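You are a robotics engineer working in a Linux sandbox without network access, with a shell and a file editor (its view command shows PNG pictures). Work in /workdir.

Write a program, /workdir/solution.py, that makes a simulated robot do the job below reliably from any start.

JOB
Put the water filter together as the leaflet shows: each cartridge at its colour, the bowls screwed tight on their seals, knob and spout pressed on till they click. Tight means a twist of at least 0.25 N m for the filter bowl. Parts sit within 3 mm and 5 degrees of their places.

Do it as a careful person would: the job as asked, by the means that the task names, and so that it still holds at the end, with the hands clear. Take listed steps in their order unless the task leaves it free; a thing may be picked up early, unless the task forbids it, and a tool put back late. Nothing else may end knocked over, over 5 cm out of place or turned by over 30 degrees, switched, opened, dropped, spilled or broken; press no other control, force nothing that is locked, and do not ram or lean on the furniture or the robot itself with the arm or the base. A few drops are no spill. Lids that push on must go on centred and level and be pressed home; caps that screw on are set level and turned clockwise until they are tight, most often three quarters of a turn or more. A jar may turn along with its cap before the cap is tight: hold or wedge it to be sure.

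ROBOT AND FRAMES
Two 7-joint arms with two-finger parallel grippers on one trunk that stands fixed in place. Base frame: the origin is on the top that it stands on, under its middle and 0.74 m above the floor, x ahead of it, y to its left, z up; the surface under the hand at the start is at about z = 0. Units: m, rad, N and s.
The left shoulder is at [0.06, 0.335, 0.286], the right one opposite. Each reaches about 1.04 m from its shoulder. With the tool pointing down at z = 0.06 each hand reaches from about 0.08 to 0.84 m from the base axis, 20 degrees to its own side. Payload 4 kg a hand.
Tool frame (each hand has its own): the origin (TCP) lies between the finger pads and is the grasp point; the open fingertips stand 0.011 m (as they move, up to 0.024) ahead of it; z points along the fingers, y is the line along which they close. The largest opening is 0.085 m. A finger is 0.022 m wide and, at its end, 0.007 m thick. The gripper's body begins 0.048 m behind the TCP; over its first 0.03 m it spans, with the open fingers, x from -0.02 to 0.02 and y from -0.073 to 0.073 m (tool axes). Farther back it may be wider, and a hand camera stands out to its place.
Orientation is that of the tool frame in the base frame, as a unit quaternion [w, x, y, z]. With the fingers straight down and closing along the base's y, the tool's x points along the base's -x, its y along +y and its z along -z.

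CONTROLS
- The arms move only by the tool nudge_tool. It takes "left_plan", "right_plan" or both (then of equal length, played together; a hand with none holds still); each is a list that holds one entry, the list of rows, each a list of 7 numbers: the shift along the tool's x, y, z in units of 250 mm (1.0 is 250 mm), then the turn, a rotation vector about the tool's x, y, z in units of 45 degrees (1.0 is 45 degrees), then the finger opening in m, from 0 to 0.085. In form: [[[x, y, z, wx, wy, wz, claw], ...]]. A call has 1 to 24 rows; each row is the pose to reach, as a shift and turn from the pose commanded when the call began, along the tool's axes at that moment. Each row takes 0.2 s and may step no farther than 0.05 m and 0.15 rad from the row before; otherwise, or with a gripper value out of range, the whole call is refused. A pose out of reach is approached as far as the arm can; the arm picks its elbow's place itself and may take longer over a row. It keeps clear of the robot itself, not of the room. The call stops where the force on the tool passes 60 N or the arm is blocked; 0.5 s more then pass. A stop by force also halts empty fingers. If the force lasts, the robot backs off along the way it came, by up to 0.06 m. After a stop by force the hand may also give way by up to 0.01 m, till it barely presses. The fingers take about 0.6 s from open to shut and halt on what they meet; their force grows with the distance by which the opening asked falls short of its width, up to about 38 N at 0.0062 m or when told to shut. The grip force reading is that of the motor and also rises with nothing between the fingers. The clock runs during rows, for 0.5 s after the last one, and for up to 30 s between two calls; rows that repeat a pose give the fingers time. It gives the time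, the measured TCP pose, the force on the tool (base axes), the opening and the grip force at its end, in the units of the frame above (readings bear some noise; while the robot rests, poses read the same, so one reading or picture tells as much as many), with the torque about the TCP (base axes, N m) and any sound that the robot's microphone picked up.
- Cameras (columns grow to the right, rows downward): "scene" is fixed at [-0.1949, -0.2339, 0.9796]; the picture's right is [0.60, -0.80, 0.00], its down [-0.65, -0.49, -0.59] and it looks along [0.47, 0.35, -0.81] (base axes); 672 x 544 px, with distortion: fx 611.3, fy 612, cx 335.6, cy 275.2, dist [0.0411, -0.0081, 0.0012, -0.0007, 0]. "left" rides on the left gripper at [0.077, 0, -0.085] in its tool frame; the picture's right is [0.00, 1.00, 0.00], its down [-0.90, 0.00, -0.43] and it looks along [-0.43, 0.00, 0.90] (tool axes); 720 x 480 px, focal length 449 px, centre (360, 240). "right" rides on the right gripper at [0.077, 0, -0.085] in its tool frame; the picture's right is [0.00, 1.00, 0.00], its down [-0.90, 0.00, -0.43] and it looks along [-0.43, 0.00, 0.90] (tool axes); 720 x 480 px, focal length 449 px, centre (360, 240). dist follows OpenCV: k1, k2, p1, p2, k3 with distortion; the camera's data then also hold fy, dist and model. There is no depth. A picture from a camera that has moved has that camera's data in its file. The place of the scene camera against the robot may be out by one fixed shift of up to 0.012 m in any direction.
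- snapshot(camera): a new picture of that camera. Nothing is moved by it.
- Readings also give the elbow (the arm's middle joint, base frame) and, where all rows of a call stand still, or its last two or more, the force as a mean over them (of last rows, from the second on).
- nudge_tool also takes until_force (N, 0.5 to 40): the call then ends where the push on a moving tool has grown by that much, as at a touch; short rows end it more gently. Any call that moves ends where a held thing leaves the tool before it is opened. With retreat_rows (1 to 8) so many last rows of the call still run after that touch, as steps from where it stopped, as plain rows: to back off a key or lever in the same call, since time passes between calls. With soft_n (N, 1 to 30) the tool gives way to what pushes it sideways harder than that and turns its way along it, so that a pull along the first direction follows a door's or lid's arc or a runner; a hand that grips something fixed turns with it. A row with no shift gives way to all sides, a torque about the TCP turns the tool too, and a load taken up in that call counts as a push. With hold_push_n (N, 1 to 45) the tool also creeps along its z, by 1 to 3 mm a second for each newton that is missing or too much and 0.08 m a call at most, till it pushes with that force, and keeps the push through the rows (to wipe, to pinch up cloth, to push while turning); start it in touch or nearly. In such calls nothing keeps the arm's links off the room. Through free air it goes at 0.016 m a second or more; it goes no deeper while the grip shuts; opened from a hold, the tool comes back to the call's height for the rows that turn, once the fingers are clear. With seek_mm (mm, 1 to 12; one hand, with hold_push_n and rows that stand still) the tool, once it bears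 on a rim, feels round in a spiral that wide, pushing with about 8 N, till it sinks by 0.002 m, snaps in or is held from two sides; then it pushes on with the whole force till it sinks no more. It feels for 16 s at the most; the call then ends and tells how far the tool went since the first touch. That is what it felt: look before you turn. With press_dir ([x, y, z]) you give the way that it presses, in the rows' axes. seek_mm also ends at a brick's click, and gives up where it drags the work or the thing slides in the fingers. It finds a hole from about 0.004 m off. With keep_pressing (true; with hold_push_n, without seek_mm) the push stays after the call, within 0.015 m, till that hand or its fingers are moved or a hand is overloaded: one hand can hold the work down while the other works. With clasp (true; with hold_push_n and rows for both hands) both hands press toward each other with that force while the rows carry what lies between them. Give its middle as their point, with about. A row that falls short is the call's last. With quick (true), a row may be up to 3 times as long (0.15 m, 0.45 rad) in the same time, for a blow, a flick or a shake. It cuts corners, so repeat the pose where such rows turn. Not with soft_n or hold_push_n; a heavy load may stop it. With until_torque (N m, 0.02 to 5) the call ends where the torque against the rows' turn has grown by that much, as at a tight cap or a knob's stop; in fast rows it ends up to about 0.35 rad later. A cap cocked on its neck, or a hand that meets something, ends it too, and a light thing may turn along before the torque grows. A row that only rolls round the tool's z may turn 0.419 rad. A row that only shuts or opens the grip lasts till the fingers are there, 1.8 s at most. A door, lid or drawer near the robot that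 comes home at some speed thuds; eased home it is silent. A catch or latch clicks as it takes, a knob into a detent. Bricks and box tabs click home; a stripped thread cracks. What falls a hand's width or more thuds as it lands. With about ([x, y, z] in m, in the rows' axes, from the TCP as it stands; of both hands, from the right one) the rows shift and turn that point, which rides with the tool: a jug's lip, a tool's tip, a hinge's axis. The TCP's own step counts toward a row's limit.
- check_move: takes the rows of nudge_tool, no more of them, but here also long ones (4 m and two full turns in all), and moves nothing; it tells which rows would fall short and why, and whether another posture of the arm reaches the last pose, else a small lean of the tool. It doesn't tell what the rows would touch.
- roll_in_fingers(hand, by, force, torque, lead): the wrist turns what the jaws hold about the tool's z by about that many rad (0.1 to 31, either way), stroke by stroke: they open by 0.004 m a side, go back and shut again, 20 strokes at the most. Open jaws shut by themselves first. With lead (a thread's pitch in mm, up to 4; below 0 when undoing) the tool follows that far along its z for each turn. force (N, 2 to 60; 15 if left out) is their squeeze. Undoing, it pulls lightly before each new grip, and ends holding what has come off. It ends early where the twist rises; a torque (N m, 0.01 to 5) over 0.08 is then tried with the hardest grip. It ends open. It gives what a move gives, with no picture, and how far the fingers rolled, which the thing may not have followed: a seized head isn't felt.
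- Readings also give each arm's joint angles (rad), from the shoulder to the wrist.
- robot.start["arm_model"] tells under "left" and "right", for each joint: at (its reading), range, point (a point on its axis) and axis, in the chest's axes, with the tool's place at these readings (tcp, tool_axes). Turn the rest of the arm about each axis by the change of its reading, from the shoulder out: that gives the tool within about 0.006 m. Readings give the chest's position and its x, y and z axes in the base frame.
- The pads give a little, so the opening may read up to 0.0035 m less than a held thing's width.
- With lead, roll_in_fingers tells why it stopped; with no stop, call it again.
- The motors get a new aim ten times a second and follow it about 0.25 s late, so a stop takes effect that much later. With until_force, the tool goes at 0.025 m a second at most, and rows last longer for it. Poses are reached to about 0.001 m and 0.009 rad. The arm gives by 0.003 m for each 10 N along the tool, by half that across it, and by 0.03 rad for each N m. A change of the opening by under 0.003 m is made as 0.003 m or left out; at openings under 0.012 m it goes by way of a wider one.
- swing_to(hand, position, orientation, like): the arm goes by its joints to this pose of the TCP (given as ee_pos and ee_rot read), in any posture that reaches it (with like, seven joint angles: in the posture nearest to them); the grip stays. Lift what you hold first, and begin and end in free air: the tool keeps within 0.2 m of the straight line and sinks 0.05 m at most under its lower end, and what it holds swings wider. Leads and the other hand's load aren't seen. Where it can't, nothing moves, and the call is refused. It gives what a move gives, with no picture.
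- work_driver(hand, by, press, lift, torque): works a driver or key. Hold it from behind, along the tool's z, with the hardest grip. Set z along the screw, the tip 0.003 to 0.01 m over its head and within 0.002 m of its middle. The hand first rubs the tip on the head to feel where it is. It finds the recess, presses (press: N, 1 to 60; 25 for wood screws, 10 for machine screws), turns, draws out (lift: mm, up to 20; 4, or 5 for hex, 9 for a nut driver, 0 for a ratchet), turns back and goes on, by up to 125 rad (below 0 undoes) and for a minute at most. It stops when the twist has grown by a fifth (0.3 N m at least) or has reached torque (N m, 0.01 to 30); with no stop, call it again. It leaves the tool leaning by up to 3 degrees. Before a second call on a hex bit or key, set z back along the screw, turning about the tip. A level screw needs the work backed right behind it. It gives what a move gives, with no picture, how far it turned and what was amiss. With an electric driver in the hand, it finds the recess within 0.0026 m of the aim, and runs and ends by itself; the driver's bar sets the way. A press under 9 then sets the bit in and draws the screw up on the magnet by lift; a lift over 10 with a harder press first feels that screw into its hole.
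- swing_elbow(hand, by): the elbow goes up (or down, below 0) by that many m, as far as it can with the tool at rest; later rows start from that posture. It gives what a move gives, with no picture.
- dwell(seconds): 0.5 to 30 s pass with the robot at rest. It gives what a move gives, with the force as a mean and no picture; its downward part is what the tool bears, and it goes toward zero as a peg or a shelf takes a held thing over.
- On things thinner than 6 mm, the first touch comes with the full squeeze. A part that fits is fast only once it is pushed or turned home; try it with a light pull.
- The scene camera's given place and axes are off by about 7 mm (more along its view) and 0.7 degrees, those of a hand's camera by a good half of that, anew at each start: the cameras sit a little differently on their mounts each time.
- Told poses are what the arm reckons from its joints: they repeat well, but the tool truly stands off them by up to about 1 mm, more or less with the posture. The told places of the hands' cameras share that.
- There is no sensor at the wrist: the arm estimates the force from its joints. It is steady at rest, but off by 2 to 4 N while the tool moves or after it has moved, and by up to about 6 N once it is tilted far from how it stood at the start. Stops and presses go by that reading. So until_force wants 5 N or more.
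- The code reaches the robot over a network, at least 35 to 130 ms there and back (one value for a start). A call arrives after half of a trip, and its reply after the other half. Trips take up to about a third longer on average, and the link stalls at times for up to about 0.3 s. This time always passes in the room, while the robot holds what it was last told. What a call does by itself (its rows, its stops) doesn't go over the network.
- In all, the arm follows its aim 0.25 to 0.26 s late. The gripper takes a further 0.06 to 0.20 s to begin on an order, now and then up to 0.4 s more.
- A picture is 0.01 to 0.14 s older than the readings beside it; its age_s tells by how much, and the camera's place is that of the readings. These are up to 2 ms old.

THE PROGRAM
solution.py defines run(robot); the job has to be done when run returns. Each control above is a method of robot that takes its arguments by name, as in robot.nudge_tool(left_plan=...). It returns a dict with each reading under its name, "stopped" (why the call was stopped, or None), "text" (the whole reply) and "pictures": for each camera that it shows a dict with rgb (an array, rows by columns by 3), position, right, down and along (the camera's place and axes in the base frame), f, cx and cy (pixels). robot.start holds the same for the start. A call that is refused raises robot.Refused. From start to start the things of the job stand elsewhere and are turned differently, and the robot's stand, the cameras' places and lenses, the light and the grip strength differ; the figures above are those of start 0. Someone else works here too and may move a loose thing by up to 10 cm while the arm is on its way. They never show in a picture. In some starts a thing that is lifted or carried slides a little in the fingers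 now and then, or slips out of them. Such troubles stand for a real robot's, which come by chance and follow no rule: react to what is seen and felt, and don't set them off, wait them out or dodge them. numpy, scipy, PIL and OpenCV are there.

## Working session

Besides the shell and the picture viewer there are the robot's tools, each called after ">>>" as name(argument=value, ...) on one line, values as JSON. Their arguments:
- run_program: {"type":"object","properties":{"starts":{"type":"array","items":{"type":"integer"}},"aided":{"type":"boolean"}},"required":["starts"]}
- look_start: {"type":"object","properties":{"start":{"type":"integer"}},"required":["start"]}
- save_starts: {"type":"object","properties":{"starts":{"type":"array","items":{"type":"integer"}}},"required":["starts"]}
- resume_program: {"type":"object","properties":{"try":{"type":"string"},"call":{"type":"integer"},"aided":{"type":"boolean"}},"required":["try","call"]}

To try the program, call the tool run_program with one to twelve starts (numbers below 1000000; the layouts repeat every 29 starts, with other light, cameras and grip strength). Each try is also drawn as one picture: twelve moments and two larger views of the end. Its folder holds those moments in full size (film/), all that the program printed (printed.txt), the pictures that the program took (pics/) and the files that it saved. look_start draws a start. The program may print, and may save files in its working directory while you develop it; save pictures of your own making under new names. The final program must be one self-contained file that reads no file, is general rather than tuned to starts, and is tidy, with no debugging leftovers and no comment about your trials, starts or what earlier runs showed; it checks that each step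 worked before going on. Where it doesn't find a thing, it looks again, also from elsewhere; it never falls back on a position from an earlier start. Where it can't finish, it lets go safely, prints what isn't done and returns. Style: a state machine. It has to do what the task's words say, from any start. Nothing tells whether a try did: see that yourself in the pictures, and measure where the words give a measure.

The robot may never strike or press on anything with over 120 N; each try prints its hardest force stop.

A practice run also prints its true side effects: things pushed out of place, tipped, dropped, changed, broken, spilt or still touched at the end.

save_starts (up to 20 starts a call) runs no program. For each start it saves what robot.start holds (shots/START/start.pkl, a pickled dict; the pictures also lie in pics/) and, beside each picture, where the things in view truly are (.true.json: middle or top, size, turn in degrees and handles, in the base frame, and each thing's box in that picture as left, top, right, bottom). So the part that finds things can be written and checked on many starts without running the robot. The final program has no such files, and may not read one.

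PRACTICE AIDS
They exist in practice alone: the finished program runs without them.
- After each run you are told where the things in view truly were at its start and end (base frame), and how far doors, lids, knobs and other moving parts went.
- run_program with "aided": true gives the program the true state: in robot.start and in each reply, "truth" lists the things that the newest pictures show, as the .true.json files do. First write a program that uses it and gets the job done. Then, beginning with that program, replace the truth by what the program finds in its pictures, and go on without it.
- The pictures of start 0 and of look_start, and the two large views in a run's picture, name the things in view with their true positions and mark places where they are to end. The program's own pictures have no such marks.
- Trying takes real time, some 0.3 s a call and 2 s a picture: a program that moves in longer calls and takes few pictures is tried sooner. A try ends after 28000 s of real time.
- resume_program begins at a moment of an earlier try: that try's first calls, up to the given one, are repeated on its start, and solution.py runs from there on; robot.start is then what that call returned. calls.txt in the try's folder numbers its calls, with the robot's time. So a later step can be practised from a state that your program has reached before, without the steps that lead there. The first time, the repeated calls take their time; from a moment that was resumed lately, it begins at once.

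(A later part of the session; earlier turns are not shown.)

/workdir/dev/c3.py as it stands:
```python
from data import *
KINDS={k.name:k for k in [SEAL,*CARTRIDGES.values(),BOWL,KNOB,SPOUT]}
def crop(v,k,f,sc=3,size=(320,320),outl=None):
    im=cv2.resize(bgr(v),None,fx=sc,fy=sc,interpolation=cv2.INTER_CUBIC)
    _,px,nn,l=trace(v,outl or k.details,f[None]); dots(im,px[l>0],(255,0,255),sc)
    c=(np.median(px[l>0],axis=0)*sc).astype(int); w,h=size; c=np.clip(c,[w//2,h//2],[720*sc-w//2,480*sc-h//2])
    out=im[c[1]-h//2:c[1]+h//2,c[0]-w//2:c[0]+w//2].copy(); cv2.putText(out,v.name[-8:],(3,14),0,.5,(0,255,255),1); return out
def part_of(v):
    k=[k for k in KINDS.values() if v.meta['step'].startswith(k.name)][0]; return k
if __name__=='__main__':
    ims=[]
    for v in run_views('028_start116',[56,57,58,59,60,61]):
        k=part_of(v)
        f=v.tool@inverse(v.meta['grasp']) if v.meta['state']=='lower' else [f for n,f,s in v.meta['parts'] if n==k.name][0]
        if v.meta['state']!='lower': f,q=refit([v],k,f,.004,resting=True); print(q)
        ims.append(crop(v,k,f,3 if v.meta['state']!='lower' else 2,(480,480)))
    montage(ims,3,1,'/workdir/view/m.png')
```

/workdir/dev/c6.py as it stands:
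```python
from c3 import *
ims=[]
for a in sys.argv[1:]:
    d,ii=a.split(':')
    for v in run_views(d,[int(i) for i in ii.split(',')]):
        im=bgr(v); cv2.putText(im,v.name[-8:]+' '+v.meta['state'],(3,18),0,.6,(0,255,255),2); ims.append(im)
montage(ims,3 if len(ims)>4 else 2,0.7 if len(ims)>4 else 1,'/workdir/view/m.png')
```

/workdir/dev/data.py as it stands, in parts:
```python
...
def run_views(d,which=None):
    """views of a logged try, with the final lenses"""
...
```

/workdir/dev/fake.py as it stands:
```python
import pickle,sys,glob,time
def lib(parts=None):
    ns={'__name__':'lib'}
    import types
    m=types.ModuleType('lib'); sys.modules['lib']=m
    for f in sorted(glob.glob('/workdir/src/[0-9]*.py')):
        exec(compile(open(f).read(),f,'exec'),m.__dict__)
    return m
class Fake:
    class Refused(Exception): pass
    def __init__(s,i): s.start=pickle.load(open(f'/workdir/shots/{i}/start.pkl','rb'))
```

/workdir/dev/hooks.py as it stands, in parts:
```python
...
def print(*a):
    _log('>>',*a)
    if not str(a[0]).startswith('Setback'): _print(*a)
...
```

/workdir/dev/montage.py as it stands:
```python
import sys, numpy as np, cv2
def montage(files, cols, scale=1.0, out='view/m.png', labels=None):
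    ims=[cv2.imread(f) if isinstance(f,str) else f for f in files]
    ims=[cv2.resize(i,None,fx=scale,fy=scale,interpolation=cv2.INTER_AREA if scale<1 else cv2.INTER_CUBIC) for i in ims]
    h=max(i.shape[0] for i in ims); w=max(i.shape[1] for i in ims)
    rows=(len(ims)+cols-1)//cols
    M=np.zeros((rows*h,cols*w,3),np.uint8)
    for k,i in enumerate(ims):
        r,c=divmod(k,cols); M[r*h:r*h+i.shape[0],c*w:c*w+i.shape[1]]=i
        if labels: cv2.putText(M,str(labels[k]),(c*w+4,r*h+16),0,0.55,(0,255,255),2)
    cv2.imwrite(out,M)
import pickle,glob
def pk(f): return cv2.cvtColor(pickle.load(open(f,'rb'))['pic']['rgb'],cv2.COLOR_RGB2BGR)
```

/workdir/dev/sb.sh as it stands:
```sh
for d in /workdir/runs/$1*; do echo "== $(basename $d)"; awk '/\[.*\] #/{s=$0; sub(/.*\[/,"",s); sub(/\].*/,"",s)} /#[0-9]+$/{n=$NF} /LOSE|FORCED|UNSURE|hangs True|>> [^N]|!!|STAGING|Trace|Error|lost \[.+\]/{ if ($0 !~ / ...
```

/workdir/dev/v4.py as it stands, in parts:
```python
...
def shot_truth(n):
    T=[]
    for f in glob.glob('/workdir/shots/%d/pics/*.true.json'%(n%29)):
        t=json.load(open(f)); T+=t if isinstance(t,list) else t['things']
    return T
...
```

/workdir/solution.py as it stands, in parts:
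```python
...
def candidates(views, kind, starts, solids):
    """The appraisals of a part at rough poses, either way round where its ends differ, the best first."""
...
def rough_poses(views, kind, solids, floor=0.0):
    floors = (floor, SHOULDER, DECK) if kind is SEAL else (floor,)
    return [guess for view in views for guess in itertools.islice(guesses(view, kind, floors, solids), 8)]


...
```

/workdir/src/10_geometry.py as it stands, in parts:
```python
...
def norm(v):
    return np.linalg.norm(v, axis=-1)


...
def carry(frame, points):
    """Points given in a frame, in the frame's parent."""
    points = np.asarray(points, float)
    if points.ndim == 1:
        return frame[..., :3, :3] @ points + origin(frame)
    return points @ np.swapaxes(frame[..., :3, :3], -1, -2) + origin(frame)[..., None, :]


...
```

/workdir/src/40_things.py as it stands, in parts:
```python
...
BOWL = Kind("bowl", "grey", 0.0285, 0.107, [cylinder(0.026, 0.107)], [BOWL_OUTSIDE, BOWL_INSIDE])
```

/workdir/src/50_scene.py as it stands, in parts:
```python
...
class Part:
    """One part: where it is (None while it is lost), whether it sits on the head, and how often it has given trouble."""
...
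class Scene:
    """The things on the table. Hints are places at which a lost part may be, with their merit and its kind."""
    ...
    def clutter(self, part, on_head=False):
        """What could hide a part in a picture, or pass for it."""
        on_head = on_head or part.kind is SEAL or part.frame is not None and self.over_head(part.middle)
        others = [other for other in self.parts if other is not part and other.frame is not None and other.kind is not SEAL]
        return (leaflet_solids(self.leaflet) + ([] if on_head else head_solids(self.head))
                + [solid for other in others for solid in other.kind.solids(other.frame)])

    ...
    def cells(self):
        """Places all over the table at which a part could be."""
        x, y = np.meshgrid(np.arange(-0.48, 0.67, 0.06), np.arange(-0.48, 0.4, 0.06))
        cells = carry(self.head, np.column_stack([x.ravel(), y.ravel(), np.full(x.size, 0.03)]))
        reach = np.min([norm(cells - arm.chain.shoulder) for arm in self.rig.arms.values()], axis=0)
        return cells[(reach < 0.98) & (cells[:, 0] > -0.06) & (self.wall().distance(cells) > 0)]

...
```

>>> run_program(starts=[209,210,211,212,213,214,215,216,217,218,219,220], aided=true)

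```text
start 209: the program ran to its end; ended at 498 s after 313 calls; force stops 0; side effects: none; picture: runs/039_start209/film.png
truly, at the start (base frame, m): rubber seal middle [0.19, 0.288, 0.023], turned -85.0 degrees; white cartridge middle [0.322, 0.459, 0.052], turned 26.0 degrees; rubber seal middle [0.197, 0.208, 0.023], turned -85.0 degrees; green cartridge middle [0.392, 0.544, 0.052], turned -153.0 degrees; rubber seal middle [0.205, 0.128, 0.023], turned -85.0 degrees; black cartridge middle [0.241, 0.379, 0.052], turned 33.0 degrees; filter bowl middle [0.07, -0.171, 0.028], turned 171.0 degrees; filter bowl middle [0.437, -0.146, 0.028], turned 107.0 degrees; filter bowl middle [0.498, -0.262, 0.028], turned -174.0 degrees; spout middle [0.215, 0.024, 0.086], turned 5.0 degrees; tap knob middle [0.099, 0.01, 0.013], turned 119.0 degrees; leaflet middle [0.568, 0.175, 0.133], turned -78.0 degrees; parts board middle [0.2, 0.176, 0.016], turned -85.0 degrees
truly, at the end (base frame, m): rubber seal middle [0.19, 0.289, 0.023], turned -85.0 degrees; white cartridge middle [0.322, 0.459, 0.052], turned 26.0 degrees; rubber seal middle [0.197, 0.209, 0.023], turned -85.0 degrees; green cartridge middle [0.392, 0.544, 0.052], turned -153.0 degrees; rubber seal middle [0.204, 0.129, 0.023], turned -85.0 degrees; black cartridge middle [0.241, 0.379, 0.052], turned 33.0 degrees; filter bowl middle [0.07, -0.171, 0.028], turned 171.0 degrees; filter bowl middle [0.437, -0.146, 0.028], turned 107.0 degrees; filter bowl middle [0.498, -0.262, 0.028], turned -174.0 degrees; spout middle [0.303, -0.033, 0.103], turned -89.0 degrees; tap knob middle [0.318, -0.035, 0.055], turned -123.0 degrees
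Not done: spout, finding the white cartridge, finding the black cartridge, finding the bowl, finding the bowl, finding the bowl, finding the spout.
setbacks 4

start 210: the program ran to its end; ended at 499 s after 288 calls; force stops 0; side effects: none; picture: runs/039_start210/film.png
truly, at the start (base frame, m): rubber seal middle [0.199, 0.261, 0.023], turned -73.0 degrees; white cartridge middle [0.376, 0.329, 0.052], turned -126.0 degrees; rubber seal middle [0.223, 0.185, 0.023], turned -73.0 degrees; green cartridge middle [0.306, 0.456, 0.052], turned -162.0 degrees; rubber seal middle [0.246, 0.108, 0.023], turned -73.0 degrees; black cartridge middle [0.107, 0.252, 0.052], turned -118.0 degrees; filter bowl middle [0.221, -0.154, 0.028], turned 71.0 degrees; filter bowl middle [0.526, -0.27, 0.028], turned 55.0 degrees; filter bowl middle [0.39, -0.273, 0.028], turned -12.0 degrees; spout middle [0.277, 0.009, 0.086], turned 17.0 degrees; tap knob middle [0.181, -0.068, 0.013], turned -82.0 degrees; leaflet middle [0.629, 0.124, 0.133], turned -79.0 degrees; parts board middle [0.232, 0.154, 0.016], turned -73.0 degrees
truly, at the end (base frame, m): rubber seal middle [0.199, 0.262, 0.023], turned -73.0 degrees; white cartridge middle [0.376, 0.329, 0.052], turned -126.0 degrees; rubber seal middle [0.221, 0.185, 0.023], turned -67.0 degrees; green cartridge middle [0.306, 0.456, 0.052], turned -162.0 degrees; rubber seal middle [0.394, 0.052, 0.037], turned -91.0 degrees; black cartridge middle [0.293, 0.147, 0.024], turned -116.0 degrees; filter bowl middle [0.221, -0.154, 0.028], turned 71.0 degrees; filter bowl middle [0.526, -0.27, 0.028], turned 55.0 degrees; filter bowl middle [0.39, -0.273, 0.028], turned -12.0 degrees; spout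 middle [0.277, 0.009, 0.086], turned 17.0 degrees; tap knob middle [0.181, -0.068, 0.013], turned -82.0 degrees
Not done: black cartridge at the black neck, bowl at the black neck, finding the white cartridge, finding the black cartridge, finding the bowl, finding the bowl, finding the bowl.
setbacks 2

start 211: the program ran to its end; ended at 466 s after 265 calls; force stops 0; side effects: none; picture: runs/039_start211/film.png
truly, at the start (base frame, m): rubber seal middle [0.214, 0.263, 0.023], turned -85.0 degrees; white cartridge middle [0.383, 0.316, 0.052], turned -134.0 degrees; rubber seal middle [0.221, 0.184, 0.023], turned -85.0 degrees; green cartridge middle [0.409, 0.404, 0.052], turned 55.0 degrees; rubber seal middle [0.228, 0.104, 0.023], turned -85.0 degrees; black cartridge middle [0.31, 0.386, 0.052], turned 16.0 degrees; filter bowl middle [0.266, -0.226, 0.028], turned -54.0 degrees; filter bowl middle [0.467, -0.219, 0.028], turned -97.0 degrees; filter bowl middle [0.364, -0.365, 0.028], turned -116.0 degrees; spout middle [0.238, 0.0, 0.086], turned 5.0 degrees; tap knob middle [0.287, -0.044, 0.013], turned -3.0 degrees; leaflet middle [0.598, 0.139, 0.133], turned -78.0 degrees; parts board middle [0.224, 0.152, 0.016], turned -85.0 degrees
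truly, at the end (base frame, m): rubber seal middle [0.213, 0.263, 0.023], turned -85.0 degrees; white cartridge middle [0.383, 0.316, 0.052], turned -134.0 degrees; rubber seal middle [0.221, 0.184, 0.023], turned -85.0 degrees; green cartridge middle [0.409, 0.404, 0.052], turned 55.0 degrees; rubber seal middle [0.228, 0.104, 0.023], turned -85.0 degrees; black cartridge middle [0.31, 0.386, 0.052], turned 16.0 degrees; filter bowl middle [0.266, -0.226, 0.028], turned -54.0 degrees; filter bowl middle [0.467, -0.219, 0.028], turned -97.0 degrees; filter bowl middle [0.364, -0.365, 0.028], turned -116.0 degrees; spout middle [0.321, -0.022, 0.027], turned -137.0 degrees; tap knob middle [0.368, -0.035, 0.055], turned -15.0 degrees
Not done: spout, finding the white cartridge, finding the black cartridge, finding the bowl, finding the bowl, finding the bowl, finding the spout.
setbacks 2

start 212: the program ran to its end; ended at 673 s after 312 calls; force stops 0; side effects: none; picture: runs/039_start212/film.png
truly, at the start (base frame, m): rubber seal middle [0.255, 0.276, 0.023], turned -90.0 degrees; white cartridge middle [0.611, 0.362, 0.052], turned -112.0 degrees; rubber seal middle [0.255, 0.196, 0.023], turned -90.0 degrees; green cartridge middle [0.461, 0.436, 0.052], turned -164.0 degrees; rubber seal middle [0.256, 0.116, 0.023], turned -90.0 degrees; black cartridge middle [0.279, 0.388, 0.052], turned 0.0 degrees; filter bowl middle [0.15, -0.103, 0.028], turned 130.0 degrees; filter bowl middle [0.399, -0.17, 0.028], turned -57.0 degrees; filter bowl middle [0.394, -0.346, 0.028], turned -2.0 degrees; spout middle [0.256, 0.012, 0.086], turned 0.0 degrees; tap knob middle [0.251, -0.146, 0.013], turned -50.0 degrees; leaflet middle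 [0.647, 0.103, 0.133], turned -86.0 degrees; parts board middle [0.256, 0.164, 0.016], turned -90.0 degrees
truly, at the end (base frame, m): rubber seal middle [0.254, 0.276, 0.023], turned -89.0 degrees; white cartridge middle [0.395, 0.229, 0.086], turned 56.0 degrees; rubber seal middle [0.394, 0.228, 0.037], turned -93.0 degrees; green cartridge middle [0.459, 0.437, 0.052], turned -165.0 degrees; rubber seal middle [0.255, 0.116, 0.023], turned -89.0 degrees; black cartridge middle [0.279, 0.388, 0.052], turned 0.0 degrees; filter bowl middle [0.15, -0.103, 0.028], turned 130.0 degrees; filter bowl middle [0.395, 0.228, 0.093], turned -9.0 degrees; filter bowl middle [0.394, -0.346, 0.028], turned -2.0 degrees; spout middle [0.256, 0.012, 0.086], turned 1.0 degrees; tap knob middle [0.251, -0.146, 0.013], turned -50.0 degrees
The bowl at the white neck is not tight; its top stands 0.0054 m high.
The water filter is put together.
setbacks 3

start 213: the program ran to its end; ended at 567 s after 343 calls; force stops 0; side effects: wf spout on the floor; picture: runs/039_start213/film.png
truly, at the start (base frame, m): rubber seal middle [0.23, 0.405, 0.023], turned -102.0 degrees; white cartridge middle [0.465, 0.551, 0.052], turned -169.0 degrees; rubber seal middle [0.214, 0.327, 0.023], turned -102.0 degrees; green cartridge middle [0.262, 0.571, 0.052], turned 123.0 degrees; rubber seal middle [0.198, 0.248, 0.023], turned -102.0 degrees; black cartridge middle [0.354, 0.477, 0.052], turned -3.0 degrees; filter bowl middle [0.284, -0.051, 0.028], turned -167.0 degrees; filter bowl middle [0.417, 0.009, 0.028], turned 138.0 degrees; filter bowl middle [0.283, -0.21, 0.028], turned 158.0 degrees; spout middle [0.177, 0.146, 0.086], turned -12.0 degrees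; tap knob middle [0.126, 0.06, 0.013], turned -144.0 degrees; leaflet middle [0.592, 0.135, 0.133], turned -90.0 degrees; parts board middle [0.207, 0.295, 0.016], turned -102.0 degrees
truly, at the end (base frame, m): rubber seal middle [0.23, 0.405, 0.023], turned -101.0 degrees; white cartridge middle [0.465, 0.551, 0.052], turned -169.0 degrees; rubber seal middle [0.214, 0.327, 0.023], turned -102.0 degrees; green cartridge middle [0.262, 0.571, 0.052], turned 123.0 degrees; rubber seal middle [0.198, 0.249, 0.023], turned -102.0 degrees; black cartridge middle [0.354, 0.477, 0.052], turned -3.0 degrees; filter bowl middle [0.284, -0.051, 0.028], turned -167.0 degrees; filter bowl middle [0.417, 0.009, 0.028], turned 138.0 degrees; filter bowl middle [0.283, -0.21, 0.028], turned 158.0 degrees; tap knob middle [0.318, 0.065, 0.055], turned -162.0 degrees
Not done: spout, finding the white cartridge, finding the black cartridge, finding the bowl, finding the bowl, finding the bowl, finding the spout.
setbacks 5

start 214: the program ran to its end; ended at 420 s after 188 calls; force stops 0; side effects: none; picture: runs/039_start214/film.png
truly, at the start (base frame, m): rubber seal middle [0.209, 0.298, 0.023], turned -90.0 degrees; white cartridge middle [0.325, 0.389, 0.052], turned 162.0 degrees; rubber seal middle [0.209, 0.218, 0.023], turned -90.0 degrees; green cartridge middle [0.397, 0.516, 0.052], turned 84.0 degrees; rubber seal middle [0.209, 0.138, 0.023], turned -90.0 degrees; black cartridge middle [0.211, 0.443, 0.052], turned 120.0 degrees; filter bowl middle [0.242, -0.136, 0.028], turned 130.0 degrees; filter bowl middle [0.458, -0.264, 0.028], turned 42.0 degrees; filter bowl middle [0.281, -0.275, 0.028], turned 117.0 degrees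; spout middle [0.209, 0.034, 0.086], turned 0.0 degrees; tap knob middle [0.258, -0.045, 0.013], turned -63.0 degrees; leaflet middle [0.572, 0.075, 0.133], turned -95.0 degrees; parts board middle [0.209, 0.186, 0.016], turned -90.0 degrees
truly, at the end (base frame, m): rubber seal middle [0.209, 0.298, 0.023], turned -90.0 degrees; white cartridge middle [0.325, 0.389, 0.052], turned 162.0 degrees; rubber seal middle [0.209, 0.218, 0.023], turned -90.0 degrees; green cartridge middle [0.345, 0.14, 0.086], turned -17.0 degrees; rubber seal middle [0.344, 0.139, 0.037], turned -91.0 degrees; black cartridge middle [0.211, 0.443, 0.052], turned 120.0 degrees; filter bowl middle [0.345, 0.14, 0.093], turned 157.0 degrees; filter bowl middle [0.458, -0.264, 0.028], turned 42.0 degrees; filter bowl middle [0.281, -0.275, 0.028], turned 117.0 degrees; spout middle [0.209, 0.034, 0.086], turned 0.0 degrees; tap knob middle [0.258, -0.045, 0.013], turned -63.0 degrees
The water filter is put together.
setbacks 3

start 215: the program ran to its end; ended at 372 s after 247 calls; force stops 0; side effects: none; picture: runs/039_start215/film.png
truly, at the start (base frame, m): rubber seal middle [0.264, 0.3, 0.023], turned -101.0 degrees; white cartridge middle [0.476, 0.371, 0.052], turned 97.0 degrees; rubber seal middle [0.248, 0.221, 0.023], turned -101.0 degrees; green cartridge middle [0.357, 0.407, 0.052], turned 12.0 degrees; rubber seal middle [0.232, 0.143, 0.023], turned -101.0 degrees; black cartridge middle [0.155, 0.408, 0.052], turned 152.0 degrees; filter bowl middle [0.298, -0.161, 0.028], turned -67.0 degrees; filter bowl middle [0.44, -0.117, 0.028], turned -92.0 degrees; filter bowl middle [0.342, -0.285, 0.028], turned 51.0 degrees; spout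 middle [0.211, 0.04, 0.086], turned -11.0 degrees; tap knob middle [0.202, -0.133, 0.013], turned -31.0 degrees; parts board middle [0.241, 0.19, 0.016], turned -101.0 degrees; leaflet middle [0.653, -0.015, 0.133], turned -91.0 degrees
truly, at the end (base frame, m): rubber seal middle [0.264, 0.3, 0.023], turned -101.0 degrees; white cartridge middle [0.476, 0.371, 0.052], turned 97.0 degrees; rubber seal middle [0.248, 0.221, 0.023], turned -101.0 degrees; green cartridge middle [0.357, 0.407, 0.052], turned 12.0 degrees; rubber seal middle [0.232, 0.143, 0.023], turned -101.0 degrees; black cartridge middle [0.155, 0.408, 0.052], turned 152.0 degrees; filter bowl middle [0.298, -0.161, 0.028], turned -67.0 degrees; filter bowl middle [0.44, -0.117, 0.028], turned -92.0 degrees; filter bowl middle [0.342, -0.285, 0.028], turned 51.0 degrees; spout middle [0.343, -0.034, 0.044], turned -90.0 degrees
Not done: spout, finding the white cartridge, finding the black cartridge, finding the bowl, finding the bowl, finding the bowl, finding the spout.
setbacks 3

start 216: the program ran to its end; ended at 666 s after 296 calls; force stops 0; side effects: none; picture: runs/039_start216/film.png
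truly, at the start (base frame, m): rubber seal middle [0.223, 0.294, 0.023], turned -89.0 degrees; white cartridge middle [0.472, 0.33, 0.052], turned 44.0 degrees; rubber seal middle [0.224, 0.214, 0.023], turned -89.0 degrees; green cartridge middle [0.493, 0.493, 0.052], turned -13.0 degrees; rubber seal middle [0.226, 0.134, 0.023], turned -89.0 degrees; black cartridge middle [0.291, 0.415, 0.052], turned 48.0 degrees; filter bowl middle [0.238, -0.195, 0.028], turned -83.0 degrees; filter bowl middle [0.503, -0.17, 0.028], turned 93.0 degrees; filter bowl middle [0.407, -0.308, 0.028], turned 59.0 degrees; spout middle [0.228, 0.029, 0.086], turned 1.0 degrees; tap knob middle [0.188, -0.082, 0.013], turned 13.0 degrees; leaflet middle [0.627, 0.164, 0.133], turned -92.0 degrees; parts board middle [0.225, 0.182, 0.016], turned -89.0 degrees
truly, at the end (base frame, m): 
The bowl at the white neck is not tight; its top stands 0.0051 m high.
The water filter is put together.
setbacks 3

start 217: the program ran to its end; ended at 506 s after 333 calls; force stops 0; side effects: wf board tipped; picture: runs/039_start217/film.png
truly, at the start (base frame, m): rubber seal middle [0.29, 0.308, 0.023], turned -111.0 degrees; white cartridge middle [0.435, 0.384, 0.052], turned 87.0 degrees; rubber seal middle [0.261, 0.234, 0.023], turned -111.0 degrees; green cartridge middle [0.417, 0.494, 0.052], turned -51.0 degrees; rubber seal middle [0.233, 0.159, 0.023], turned -111.0 degrees; black cartridge middle [0.299, 0.41, 0.052], turned 10.0 degrees; filter bowl middle [0.183, -0.127, 0.028], turned 106.0 degrees; filter bowl middle [0.408, -0.152, 0.028], turned -84.0 degrees; filter bowl middle [0.455, -0.331, 0.028], turned -115.0 degrees; spout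 middle [0.195, 0.062, 0.086], turned -21.0 degrees; tap knob middle [0.234, -0.02, 0.013], turned 180.0 degrees; leaflet middle [0.602, 0.199, 0.133], turned -95.0 degrees; parts board middle [0.25, 0.204, 0.016], turned -111.0 degrees
truly, at the end (base frame, m): rubber seal middle [0.535, 0.153, 0.026], turned -116.0 degrees; white cartridge middle [0.435, 0.384, 0.052], turned 87.0 degrees; rubber seal middle [0.533, 0.054, 0.026], turned -94.0 degrees; green cartridge middle [0.417, 0.494, 0.052], turned -51.0 degrees; black cartridge middle [0.299, 0.41, 0.052], turned 10.0 degrees; filter bowl middle [0.183, -0.127, 0.028], turned 106.0 degrees; filter bowl middle [0.408, -0.152, 0.028], turned -84.0 degrees; filter bowl middle [0.455, -0.331, 0.028], turned -115.0 degrees; spout middle [0.185, -0.307, 0.008], turned 22.0 degrees; tap knob middle [0.368, -0.035, 0.055], turned 166.0 degrees
Not done: spout, finding the seal, finding the seal, finding the seal.
setbacks 3

start 218: the program ran to its end; ended at 617 s after 315 calls; force stops 0; side effects: none; picture: runs/039_start218/film.png
truly, at the start (base frame, m): rubber seal middle [0.186, 0.337, 0.023], turned -75.0 degrees; white cartridge middle [0.406, 0.452, 0.052], turned 46.0 degrees; rubber seal middle [0.207, 0.26, 0.023], turned -75.0 degrees; green cartridge middle [0.533, 0.547, 0.052], turned -144.0 degrees; rubber seal middle [0.228, 0.182, 0.023], turned -75.0 degrees; black cartridge middle [0.212, 0.464, 0.052], turned 14.0 degrees; filter bowl middle [0.605, -0.127, 0.028], turned -57.0 degrees; filter bowl middle [0.438, -0.266, 0.028], turned -39.0 degrees; spout middle [0.255, 0.082, 0.086], turned 15.0 degrees; tap knob middle [0.157, 0.034, 0.013], turned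 -166.0 degrees; leaflet middle [0.641, 0.221, 0.133], turned -85.0 degrees; parts board middle [0.215, 0.229, 0.016], turned -75.0 degrees
truly, at the end (base frame, m): rubber seal middle [0.186, 0.337, 0.023], turned -75.0 degrees; white cartridge middle [0.372, 0.465, 0.052], turned 35.0 degrees; rubber seal middle [0.206, 0.258, 0.023], turned -64.0 degrees; green cartridge middle [0.396, 0.24, 0.086], turned 16.0 degrees; rubber seal middle [0.396, 0.241, 0.037], turned -110.0 degrees; black cartridge middle [0.212, 0.464, 0.052], turned 14.0 degrees; filter bowl middle [0.395, 0.24, 0.093], turned -136.0 degrees; filter bowl middle [0.605, -0.127, 0.028], turned -57.0 degrees; filter bowl middle [0.438, -0.266, 0.028], turned -39.0 degrees; spout middle [0.255, 0.082, 0.086], turned 15.0 degrees; tap knob middle [0.157, 0.034, 0.013], turned -166.0 degrees
The water filter is put together.
setbacks 4

start 219: the program ran to its end; ended at 254 s after 150 calls; force stops 0; side effects: none; picture: runs/039_start219/film.png
truly, at the start (base frame, m): rubber seal middle [0.404, -0.135, 0.023], turned 1.0 degrees; white cartridge middle [0.325, 0.113, 0.052], turned -33.0 degrees; rubber seal middle [0.484, -0.133, 0.023], turned 1.0 degrees; green cartridge middle [0.253, 0.111, 0.052], turned -177.0 degrees; rubber seal middle [0.564, -0.132, 0.023], turned 1.0 degrees; black cartridge middle [0.263, -0.131, 0.052], turned 59.0 degrees; filter bowl middle [0.668, -0.269, 0.028], turned -2.0 degrees; filter bowl middle [0.781, 0.087, 0.028], turned 165.0 degrees; filter bowl middle [0.982, 0.056, 0.028], turned -58.0 degrees; spout middle [0.668, -0.13, 0.086], turned 91.0 degrees; tap knob middle [0.744, -0.143, 0.013], turned 157.0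 degrees; leaflet middle [0.523, 0.31, 0.133], turned 3.0 degrees; parts board middle [0.516, -0.133, 0.016], turned 1.0 degrees
truly, at the end (base frame, m): rubber seal middle [0.404, -0.135, 0.023], turned 1.0 degrees; white cartridge middle [0.325, 0.113, 0.052], turned -33.0 degrees; rubber seal middle [0.484, -0.133, 0.023], turned 1.0 degrees; green cartridge middle [0.253, 0.111, 0.052], turned -177.0 degrees; rubber seal middle [0.564, -0.132, 0.023], turned 1.0 degrees; black cartridge middle [0.263, -0.131, 0.052], turned 59.0 degrees; filter bowl middle [0.668, -0.269, 0.028], turned -2.0 degrees; filter bowl middle [0.781, 0.087, 0.028], turned 165.0 degrees; filter bowl middle [0.982, 0.056, 0.028], turned -58.0 degrees; spout middle [0.668, -0.13, 0.086], turned 91.0 degrees; tap knob middle [0.744, -0.143, 0.013], turned 157.0 degrees; leaflet middle [0.523, 0.31, 0.133], turned 3.0 degrees
Not done: knob, spout, finding the bowl, finding the bowl.
setbacks 0

start 220: the program ran to its end; ended at 461 s after 194 calls; force stops 0; side effects: none; picture: runs/039_start220/film.png
truly, at the start (base frame, m): rubber seal middle [0.231, 0.233, 0.023], turned -89.0 degrees; white cartridge middle [0.284, 0.334, 0.052], turned 51.0 degrees; rubber seal middle [0.233, 0.153, 0.023], turned -89.0 degrees; green cartridge middle [0.423, 0.355, 0.052], turned 46.0 degrees; rubber seal middle [0.234, 0.073, 0.023], turned -89.0 degrees; black cartridge middle [0.13, 0.208, 0.052], turned -69.0 degrees; filter bowl middle [0.217, -0.292, 0.028], turned 117.0 degrees; filter bowl middle [0.51, -0.301, 0.028], turned 22.0 degrees; filter bowl middle [0.366, -0.388, 0.028], turned -6.0 degrees; spout middle [0.236, -0.031, 0.086], turned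 1.0 degrees; tap knob middle [0.18, -0.083, 0.013], turned 156.0 degrees; leaflet middle [0.538, 0.022, 0.133], turned -98.0 degrees; parts board middle [0.233, 0.121, 0.016], turned -89.0 degrees
truly, at the end (base frame, m): rubber seal middle [0.231, 0.233, 0.023], turned -89.0 degrees; white cartridge middle [0.284, 0.334, 0.052], turned 51.0 degrees; rubber seal middle [0.233, 0.153, 0.023], turned -89.0 degrees; green cartridge middle [0.423, 0.355, 0.052], turned 46.0 degrees; rubber seal middle [0.345, 0.002, 0.037], turned -147.0 degrees; filter bowl middle [0.345, 0.002, 0.093], turned 13.0 degrees; filter bowl middle [0.51, -0.301, 0.028], turned 22.0 degrees; filter bowl middle [0.366, -0.388, 0.028], turned -6.0 degrees; spout middle [0.237, -0.031, 0.086], turned 1.0 degrees; tap knob middle [0.18, -0.083, 0.013], turned 156.0 degrees
The bowl at the black neck is not tight; its top stands 0.0048 m high.
The water filter is put together.
setbacks 3
```

```bash
cd /workdir; sh dev/sb.sh 039 | grep -v "LOSE \(bowl\|white\|black\).*tilt [0-9]*/[0-9]* *\(yaw.*\)\?  {spout" | cut -c1-170
```

```text
== 039_start209
 175.7    FORCED SLIP at [321.0, -33.0, 106.0]  {knob #18}
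 175.7 >> Setback in lower: forced.  {knob #18}
 175.7    LOSE knob err [0.5, -0.0, -0.5] tilt 0/0  {knob #18}
 182.8    LOSE knob err [171.2, 43.0, 41.0] tilt 0/90  {knob #18}
 182.8 >> Setback in check: the knob does not sit right.  {knob #18}
 196.2    left hold [-14.0, 0.0, 13.0] tilt -90 STAGING [179.0, -68.0, 13.0] cpu 0.6  {knob #24}
 263.7   !!  None reach  {knob #29}
 322.0    FORCED SLIP at [356.0, -35.0, 209.0]  {spout #35}
 322.0 >> Setback in lower: forced.  {spout #35}
 322.0    LOSE spout err [0.6, -9.0, -33.0] tilt 2/6 yawerr -1  {spout #35}
 416.5    LOSE spout err [54.6, 442.3, -96.2] tilt 93/30 yawerr 14  {spout #49}
 416.5 >> Setback in examine: the pictures of the spout don't agree.  {spout #49}
 494.8    lost ['white cartridge', 'black cartridge', 'bowl', 'bowl', 'bowl', 'spout']  {spout #53}
== 039_start210
  49.0    lost ['black cartridge', 'bowl', 'bowl']  { #3}
 236.9    FORCED SLIP at [340.0, 63.0, 130.0]  {seal at the black neck #27}
 236.9 >> Setback in bring: forced.  {seal at the black neck #27}
 236.9    LOSE seal err [0.0, 0.0, 0.5] tilt 20/20  {seal at the black neck #27}
 330.7    FORCED SLIP at [345.0, 112.0, 197.0]  {black cartridge at the black neck #37}
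 330.7 >> Setback in bring: forced.  {black cartridge at the black neck #37}
 330.7    LOSE black cartridge err [-0.8, -0.0, 0.0] tilt 0/0  {black cartridge at the black neck #37}
 448.6    LOSE black cartridge err [6.2, -3.8, -6.0] tilt 90/83  {black cartridge at the black neck #50}
 480.9    LOSE black cartridge err [4.9, -1.1, -6.0] tilt 90/83  {black cartridge at the black neck #58}
 491.5    LOSE white cartridge err [-1.8, 0.5, 0.0] tilt 0/0  {black cartridge at the black neck #60}
 491.5    LOSE bowl err [-1.2, -0.3, 0.5] tilt 90/90 yawerr -3  {black cartridge at the black neck #60}
 491.5    LOSE bowl err [-0.5, 1.2, 0.5] tilt 90/90 yawerr 1  {black cartridge at the black neck #60}
 491.5    LOSE bowl err [-0.3, 1.2, 0.5] tilt 90/90 yawerr -1  {black cartridge at the black neck #60}
 491.5    lost ['white cartridge', 'black cartridge', 'bowl', 'bowl', 'bowl']  {black cartridge at the black neck #60}
== 039_start211
 169.3    FORCED SLIP at [348.0, -39.0, 107.0]  {knob #18}
 169.3 >> Setback in bring: forced.  {knob #18}
 169.3    LOSE knob err [-0.5, -0.6, -0.5] tilt 0/0  {knob #18}
 184.4    measure 2 0.72 UNSURE  {knob #21}
 279.8    FORCED SLIP at [399.0, -35.0, 218.0]  {spout #31}
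 279.8 >> Setback in bring: forced.  {spout #31}
 279.8    LOSE spout err [0.4, -11.6, -34.0] tilt 2/6 yawerr -1  {spout #31}
 461.3    lost ['white cartridge', 'black cartridge', 'bowl', 'bowl', 'bowl', 'spout']  {spout #31}
== 039_start212
 214.8    FORCED SLIP at [275.0, 205.0, 133.0]  {seal at the white neck #21}
 214.8 >> Setback in bring: forced.  {seal at the white neck #21}
 214.8    LOSE seal err [-0.6, 2.0, -0.5] tilt 18/20  {seal at the white neck #21}
 311.8   !! thud None   {white cartridge at the white neck #31}
 311.8    FORCED SLIP at [541.0, 358.0, 208.0]  {white cartridge at the white neck #31}
 311.8 >> Setback in bring: forced.  {white cartridge at the white neck #31}
 311.8    LOSE white cartridge err [-0.4, 0.1, 0.0] tilt 0/0  {white cartridge at the white neck #31}
 375.5   !! thud None   {bowl at the white neck #41}
 375.5    FORCED SLIP at [402.0, -72.0, 289.0]  {bowl at the white neck #41}
 375.5 >> Setback in bring: forced.  {bowl at the white neck #41}
 375.5    LOSE bowl err [-1.3, 0.5, 0.5] tilt 90/90 yawerr 0  {bowl at the white neck #41}
 513.6 >> The bowl at the white neck is not tight; its top stands 0.0054 m high.  {bowl at the white neck #47}
== 039_start213
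 167.4   !! thud None   {knob #18}
 167.4    FORCED SLIP at [139.0, 62.0, 177.0]  {knob #18}
 167.4 >> Setback in bring: forced.  {knob #18}
 167.4    LOSE knob err [0.8, -1.3, -0.5] tilt 0/0  {knob #18}
 276.5   !! thud None   {spout #29}
 276.5    FORCED SLIP at [231.0, 144.0, 219.0]  {spout #29}
 276.5 >> Setback in bring: forced.  {spout #29}
 276.5    LOSE spout err [-1.7, -11.9, -33.0] tilt 2/6 yawerr 1  {spout #29}
 334.7 >> Setback in pick: the fingers closed to 0.017 m, which is not the spout.  {spout #38}
 343.3 >> Setback in plan: no hand can bring the spout to its place.  {spout #41}
 451.0    LOSE spout err [259.6, 928.9, 844.5] tilt 0/93 yawerr 78  {spout #50}
 451.0 >> Setback in examine: the pictures of the spout don't agree.  {spout #50}
 555.8    lost ['white cartridge', 'black cartridge', 'bowl', 'bowl', 'bowl', 'spout']  {spout #54}
== 039_start214
 235.5    FORCED SLIP at [320.0, 140.0, 112.0]  {seal at the green neck #21}
 235.5 >> Setback in lower: forced.  {seal at the green neck #21}
 235.5    LOSE seal err [0.7, -0.5, -0.5] tilt 19/20  {seal at the green neck #21}
 280.4    FORCED SLIP at [345.0, 142.0, 174.0]  {green cartridge at the green neck #25}
 280.4 >> Setback in lower: forced.  {green cartridge at the green neck #25}
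 280.4    LOSE green cartridge err [-1.4, 1.2, 0.0] tilt 0/0  {green cartridge at the green neck #25}
 305.9   !! thud None   {bowl at the green neck #29}
 305.9    FORCED SLIP at [344.0, 141.0, 236.0]  {bowl at the green neck #29}
 305.9 >> Setback in lower: forced.  {bowl at the green neck #29}
 305.9    LOSE bowl err [-0.2, 0.9, 0.5] tilt 90/90 yawerr -0  {bowl at the green neck #29}
== 039_start215
 153.3    FORCED SLIP at [368.0, -34.0, 103.0]  {knob #18}
 153.3 >> Setback in lower: forced.  {knob #18}
 153.3    LOSE knob err [-0.3, -0.6, -0.5] tilt 0/0  {knob #18}
 203.2    FORCED SLIP at [406.0, -34.0, 207.0]  {spout #23}
 203.2 >> Setback in lower: forced.  {spout #23}
 203.2    LOSE spout err [-2.6, -11.1, -33.0] tilt 2/6 yawerr -1  {spout #23}
 315.8    LOSE spout err [-130.8, 73.9, 42.0] tilt 2/99 yawerr 78  {spout #43}
 315.8 >> Setback in examine: the pictures of the spout don't agree.  {spout #43}
 367.2    lost ['white cartridge', 'black cartridge', 'bowl', 'bowl', 'bowl', 'spout']  {spout #47}
== 039_start216
 214.7    FORCED SLIP at [215.0, 212.0, 100.0]  {seal at the white neck #20}
 214.7 >> Setback in bring: forced.  {seal at the white neck #20}
 214.7    LOSE seal err [0.0, -1.5, -0.5] tilt 19/20  {seal at the white neck #20}
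 324.3    FORCED SLIP at [472.0, 328.0, 141.0]  {white cartridge at the white neck #31}
 324.3 >> Setback in bring: forced.  {white cartridge at the white neck #31}
 324.3    LOSE white cartridge err [-0.6, -1.6, 0.0] tilt 0/0  {white cartridge at the white neck #31}
 390.4    FORCED SLIP at [534.0, -170.0, 78.0]  {bowl at the white neck #41}
 390.4 >> Setback in bring: forced.  {bowl at the white neck #41}
 390.4    LOSE bowl at [502.0, -171.0, 29.0] tilt 90  {bowl at the white neck #41}
 498.6 >> The bowl at the white neck is not tight; its top stands 0.0051 m high.  {bowl at the white neck #48}
== 039_start217
  51.1    lost ['green cartridge']  { #2}
 170.2    FORCED SLIP at [233.0, -19.0, 77.0]  {knob #18}
 170.2 >> Setback in bring: forced.  {knob #18}
 170.2    LOSE knob err [-1.0, 0.5, -0.5] tilt 0/0  {knob #18}
 252.9    FORCED SLIP at [203.0, 79.0, 188.0]  {spout #28}
 252.9 >> Setback in bring: forced.  {spout #28}
 252.9    LOSE spout err [-2.3, -10.6, -34.0] tilt 2/6 yawerr 1  {spout #28}
 311.2 >> Setback in lower: the spout does not go down into its place.  {spout #35}
 321.5   !!  None reach  {spout #43}
 321.5    LOSE spout err [-199.4, 91.5, -73.8] tilt 9/5 yawerr 59  {spout #43}
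 356.2    LOSE seal err [-302.4, 6.4, -3.6] tilt 1/125  {spout #45}
 367.7    LOSE seal err [-274.0, 80.1, -2.0] tilt 1/125  {spout #47}
 367.7    LOSE seal err [-245.2, 154.2, -1.9] tilt 1/125  {spout #47}
 439.4    LOSE spout err [-1.1, 0.3, -1.2] tilt 93/93 yawerr 179  {spout #47}
 491.6    lost ['seal', 'seal', 'seal']  {spout #47}
== 039_start218
 210.7    FORCED SLIP at [315.0, 211.0, 104.0]  {seal at the green neck #21}
 210.7 >> Setback in bring: forced.  {seal at the green neck #21}
 210.7    LOSE seal err [-0.7, 0.6, -1.1] tilt 20/20  {seal at the green neck #21}
 304.9   !! thud None   {green cartridge at the green neck #31}
 304.9    FORCED SLIP at [496.0, 371.0, 240.0]  {green cartridge at the green neck #31}
 304.9 >> Setback in bring: forced.  {green cartridge at the green neck #31}
 304.9    LOSE green cartridge err [0.7, -0.0, -0.0] tilt 0/0  {green cartridge at the green neck #31}
 311.2    LOSE white cartridge err [30.7, -13.2, 0.0] tilt 0/0  {green cartridge at the green neck #31}
 341.9 >> Setback in bring: swing_to was refused: it found no way there; nothing moved.  {green cartridge at the green neck #36}
 346.1    LOSE green cartridge err [5.2, -6.9, 1.0] tilt 90/90  {green cartridge at the green neck #36}
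 418.5   !! thud, thud None   {bowl at the green neck #46}
 418.5    FORCED SLIP at [320.0, 10.0, 288.0]  {bowl at the green neck #46}
 418.5 >> Setback in bring: forced.  {bowl at the green neck #46}
 418.5    LOSE bowl err [-0.4, -0.7, 0.5] tilt 90/90 yawerr -0  {bowl at the green neck #46}
 430.0    measure 2 0.79 UNSURE  {bowl at the green neck #48}
 435.1    measure 3 0.75 UNSURE  {bowl at the green neck #48}
 441.9    measure 4 0.75 UNSURE  {bowl at the green neck #48}
== 039_start219
  54.6    lost ['bowl', 'bowl', 'bowl']  { #3}
 213.1    LOSE white cartridge err [0.2, 1.5, 0.0] tilt 0/0  { #7}
 213.1    LOSE black cartridge err [0.8, 1.7, 0.0] tilt 0/0  { #7}
 213.1    LOSE bowl err [-0.7, -1.1, 0.5] tilt 90/90 yawerr -0  { #7}
 213.1    LOSE bowl err [0.2, 6.5, 0.5] tilt 90/90 yawerr 180  { #7}
 246.2    lost ['bowl', 'bowl']  { #7}
== 039_start220
 191.3    FORCED SLIP at [360.0, -20.0, 110.0]  {seal at the black neck #21}
 191.3 >> Setback in lower: forced.  {seal at the black neck #21}
 191.3    LOSE seal err [0.7, -0.1, 0.6] tilt 20/20  {seal at the black neck #21}
 217.5    FORCED SLIP at [346.0, 3.0, 176.0]  {black cartridge at the black neck #26}
 217.5 >> Setback in lower: forced.  {black cartridge at the black neck #26}
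 217.5    LOSE black cartridge err [0.4, 1.7, 0.0] tilt 0/0  {black cartridge at the black neck #26}
 244.7    FORCED SLIP at [346.0, 2.0, 234.0]  {bowl at the black neck #30}
 244.7 >> Setback in lower: forced.  {bowl at the black neck #30}
 244.7    LOSE bowl err [-0.3, 0.0, 0.5] tilt 90/90 yawerr 0  {bowl at the black neck #30}
 292.2 >> The bowl at the black neck is not tight; its top stands 0.0048 m high.  {bowl at the black neck #30}
```

```bash
cd /workdir; grep -v swing runs/039_start219/log.txt | cut -c1-170; cd dev; python c6.py 039_start219:0,1,2,3,4,5,6,7,8,9,10,11 && echo ok
```

```text
/workdir/runs/039_start219
   0.0 survey  #0
  24.0 take_stock  #3
  54.6    left head [509.4, 44.9, -0.0] -0.27 lens [3.0, 9.4, 6.9] [-3.1, 3.5, 3.8]
  54.6    right head [510.4, 45.7, -0.0] -0.14 lens [1.1, -1.1, 4.9] [-2.1, -5.8, 0.3]
  54.6    lost ['bowl', 'bowl', 'bowl']
  54.6 search  #7
 213.1    LOSE white cartridge err [0.2, 1.5, 0.0] tilt 0/0
 213.1    LOSE black cartridge err [0.8, 1.7, 0.0] tilt 0/0
 213.1    LOSE bowl err [-0.7, -1.1, 0.5] tilt 90/90 yawerr -0
 213.1    LOSE bowl err [0.2, 6.5, 0.5] tilt 90/90 yawerr 180
 246.2    lost ['bowl', 'bowl']
 246.2 finish  #38
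 253.7 >> Not done: knob, spout, finding the bowl, finding the bowl.
ok
```

View /workdir/view/m.png

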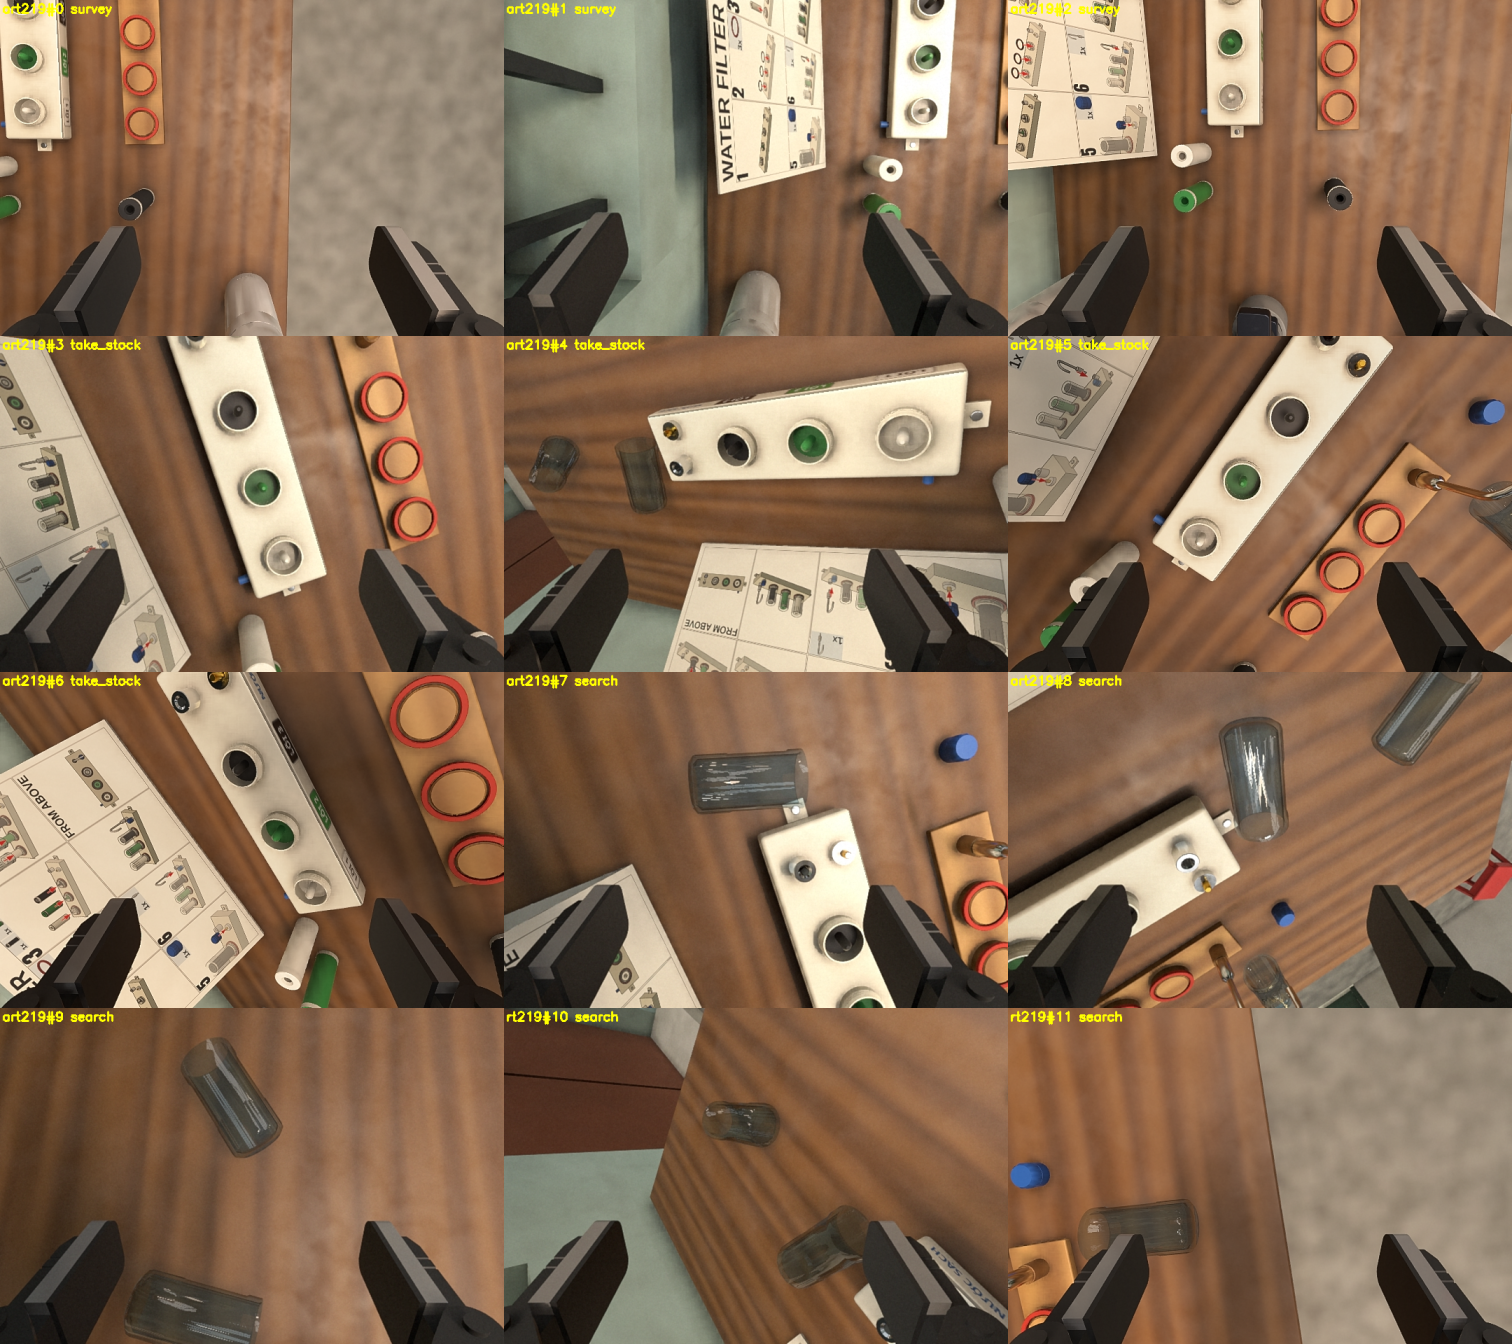

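```bash
cd /workdir/dev; cat > q10.py <<'EOF'
from data import *
V=list(run_views('039_start219',[9,10])); x=V[0].meta
S=Scene(V[0].arm.rig); S.head=x['heads']['right']; S.leaflet=x['leaflet']; S.board=x['board']
for p,(n,f,s) in zip(S.parts,x['parts']): p.frame,p.seated=f,s
cl=S.clutter(Part(BOWL)); C=S.cells()
for m,f in candidates(V,BOWL,rough_poses(V,BOWL,cl),cl)[:5]: print(round(m,2),carry(f,BOWL.middle).round(3),norm((C-carry(f,BOWL.middle))[:,:2]).min())
print([a.chain.shoulder for a in S.rig.arms.values()])
EOF
python q10.py; python - <<'EOF'
import sys; sys.path.insert(0,'/workdir/dev')
from v4 import shot_truth
for t in {(t['name'],tuple(t['centre'])) for t in shot_truth(16)}: print(t)
EOF
```

```text
0.77 [0.986 0.058 0.029] 0.05767930754454536
0.77 [0.986 0.058 0.029] 0.05766769877140561
0.75 [0.982 0.055 0.028] 0.05257007386600534
0.69 [0.985 0.058 0.028] 0.056538932213750746
0.43 [0.957 0.04  0.028] 0.02657135322047946
[array([0.060132, 0.329876, 0.2859  ]), array([ 0.059868, -0.330124,  0.2859  ])]
('filter bowl', (0.668, -0.269, 0.028))
('parts board', (0.516, -0.133, 0.016))
('rubber seal', (0.484, -0.133, 0.023))
('black cartridge', (0.263, -0.131, 0.052))
('filter bowl', (0.982, 0.056, 0.028))
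('tap knob', (0.744, -0.143, 0.013))
('white cartridge', (0.325, 0.113, 0.052))
('spout', (0.668, -0.13, 0.086))
('green cartridge', (0.253, 0.111, 0.052))
('leaflet', (0.523, 0.31, 0.133))
('rubber seal', (0.564, -0.132, 0.023))
('rubber seal', (0.404, -0.135, 0.023))
('filter bowl', (0.781, 0.087, 0.028))
```

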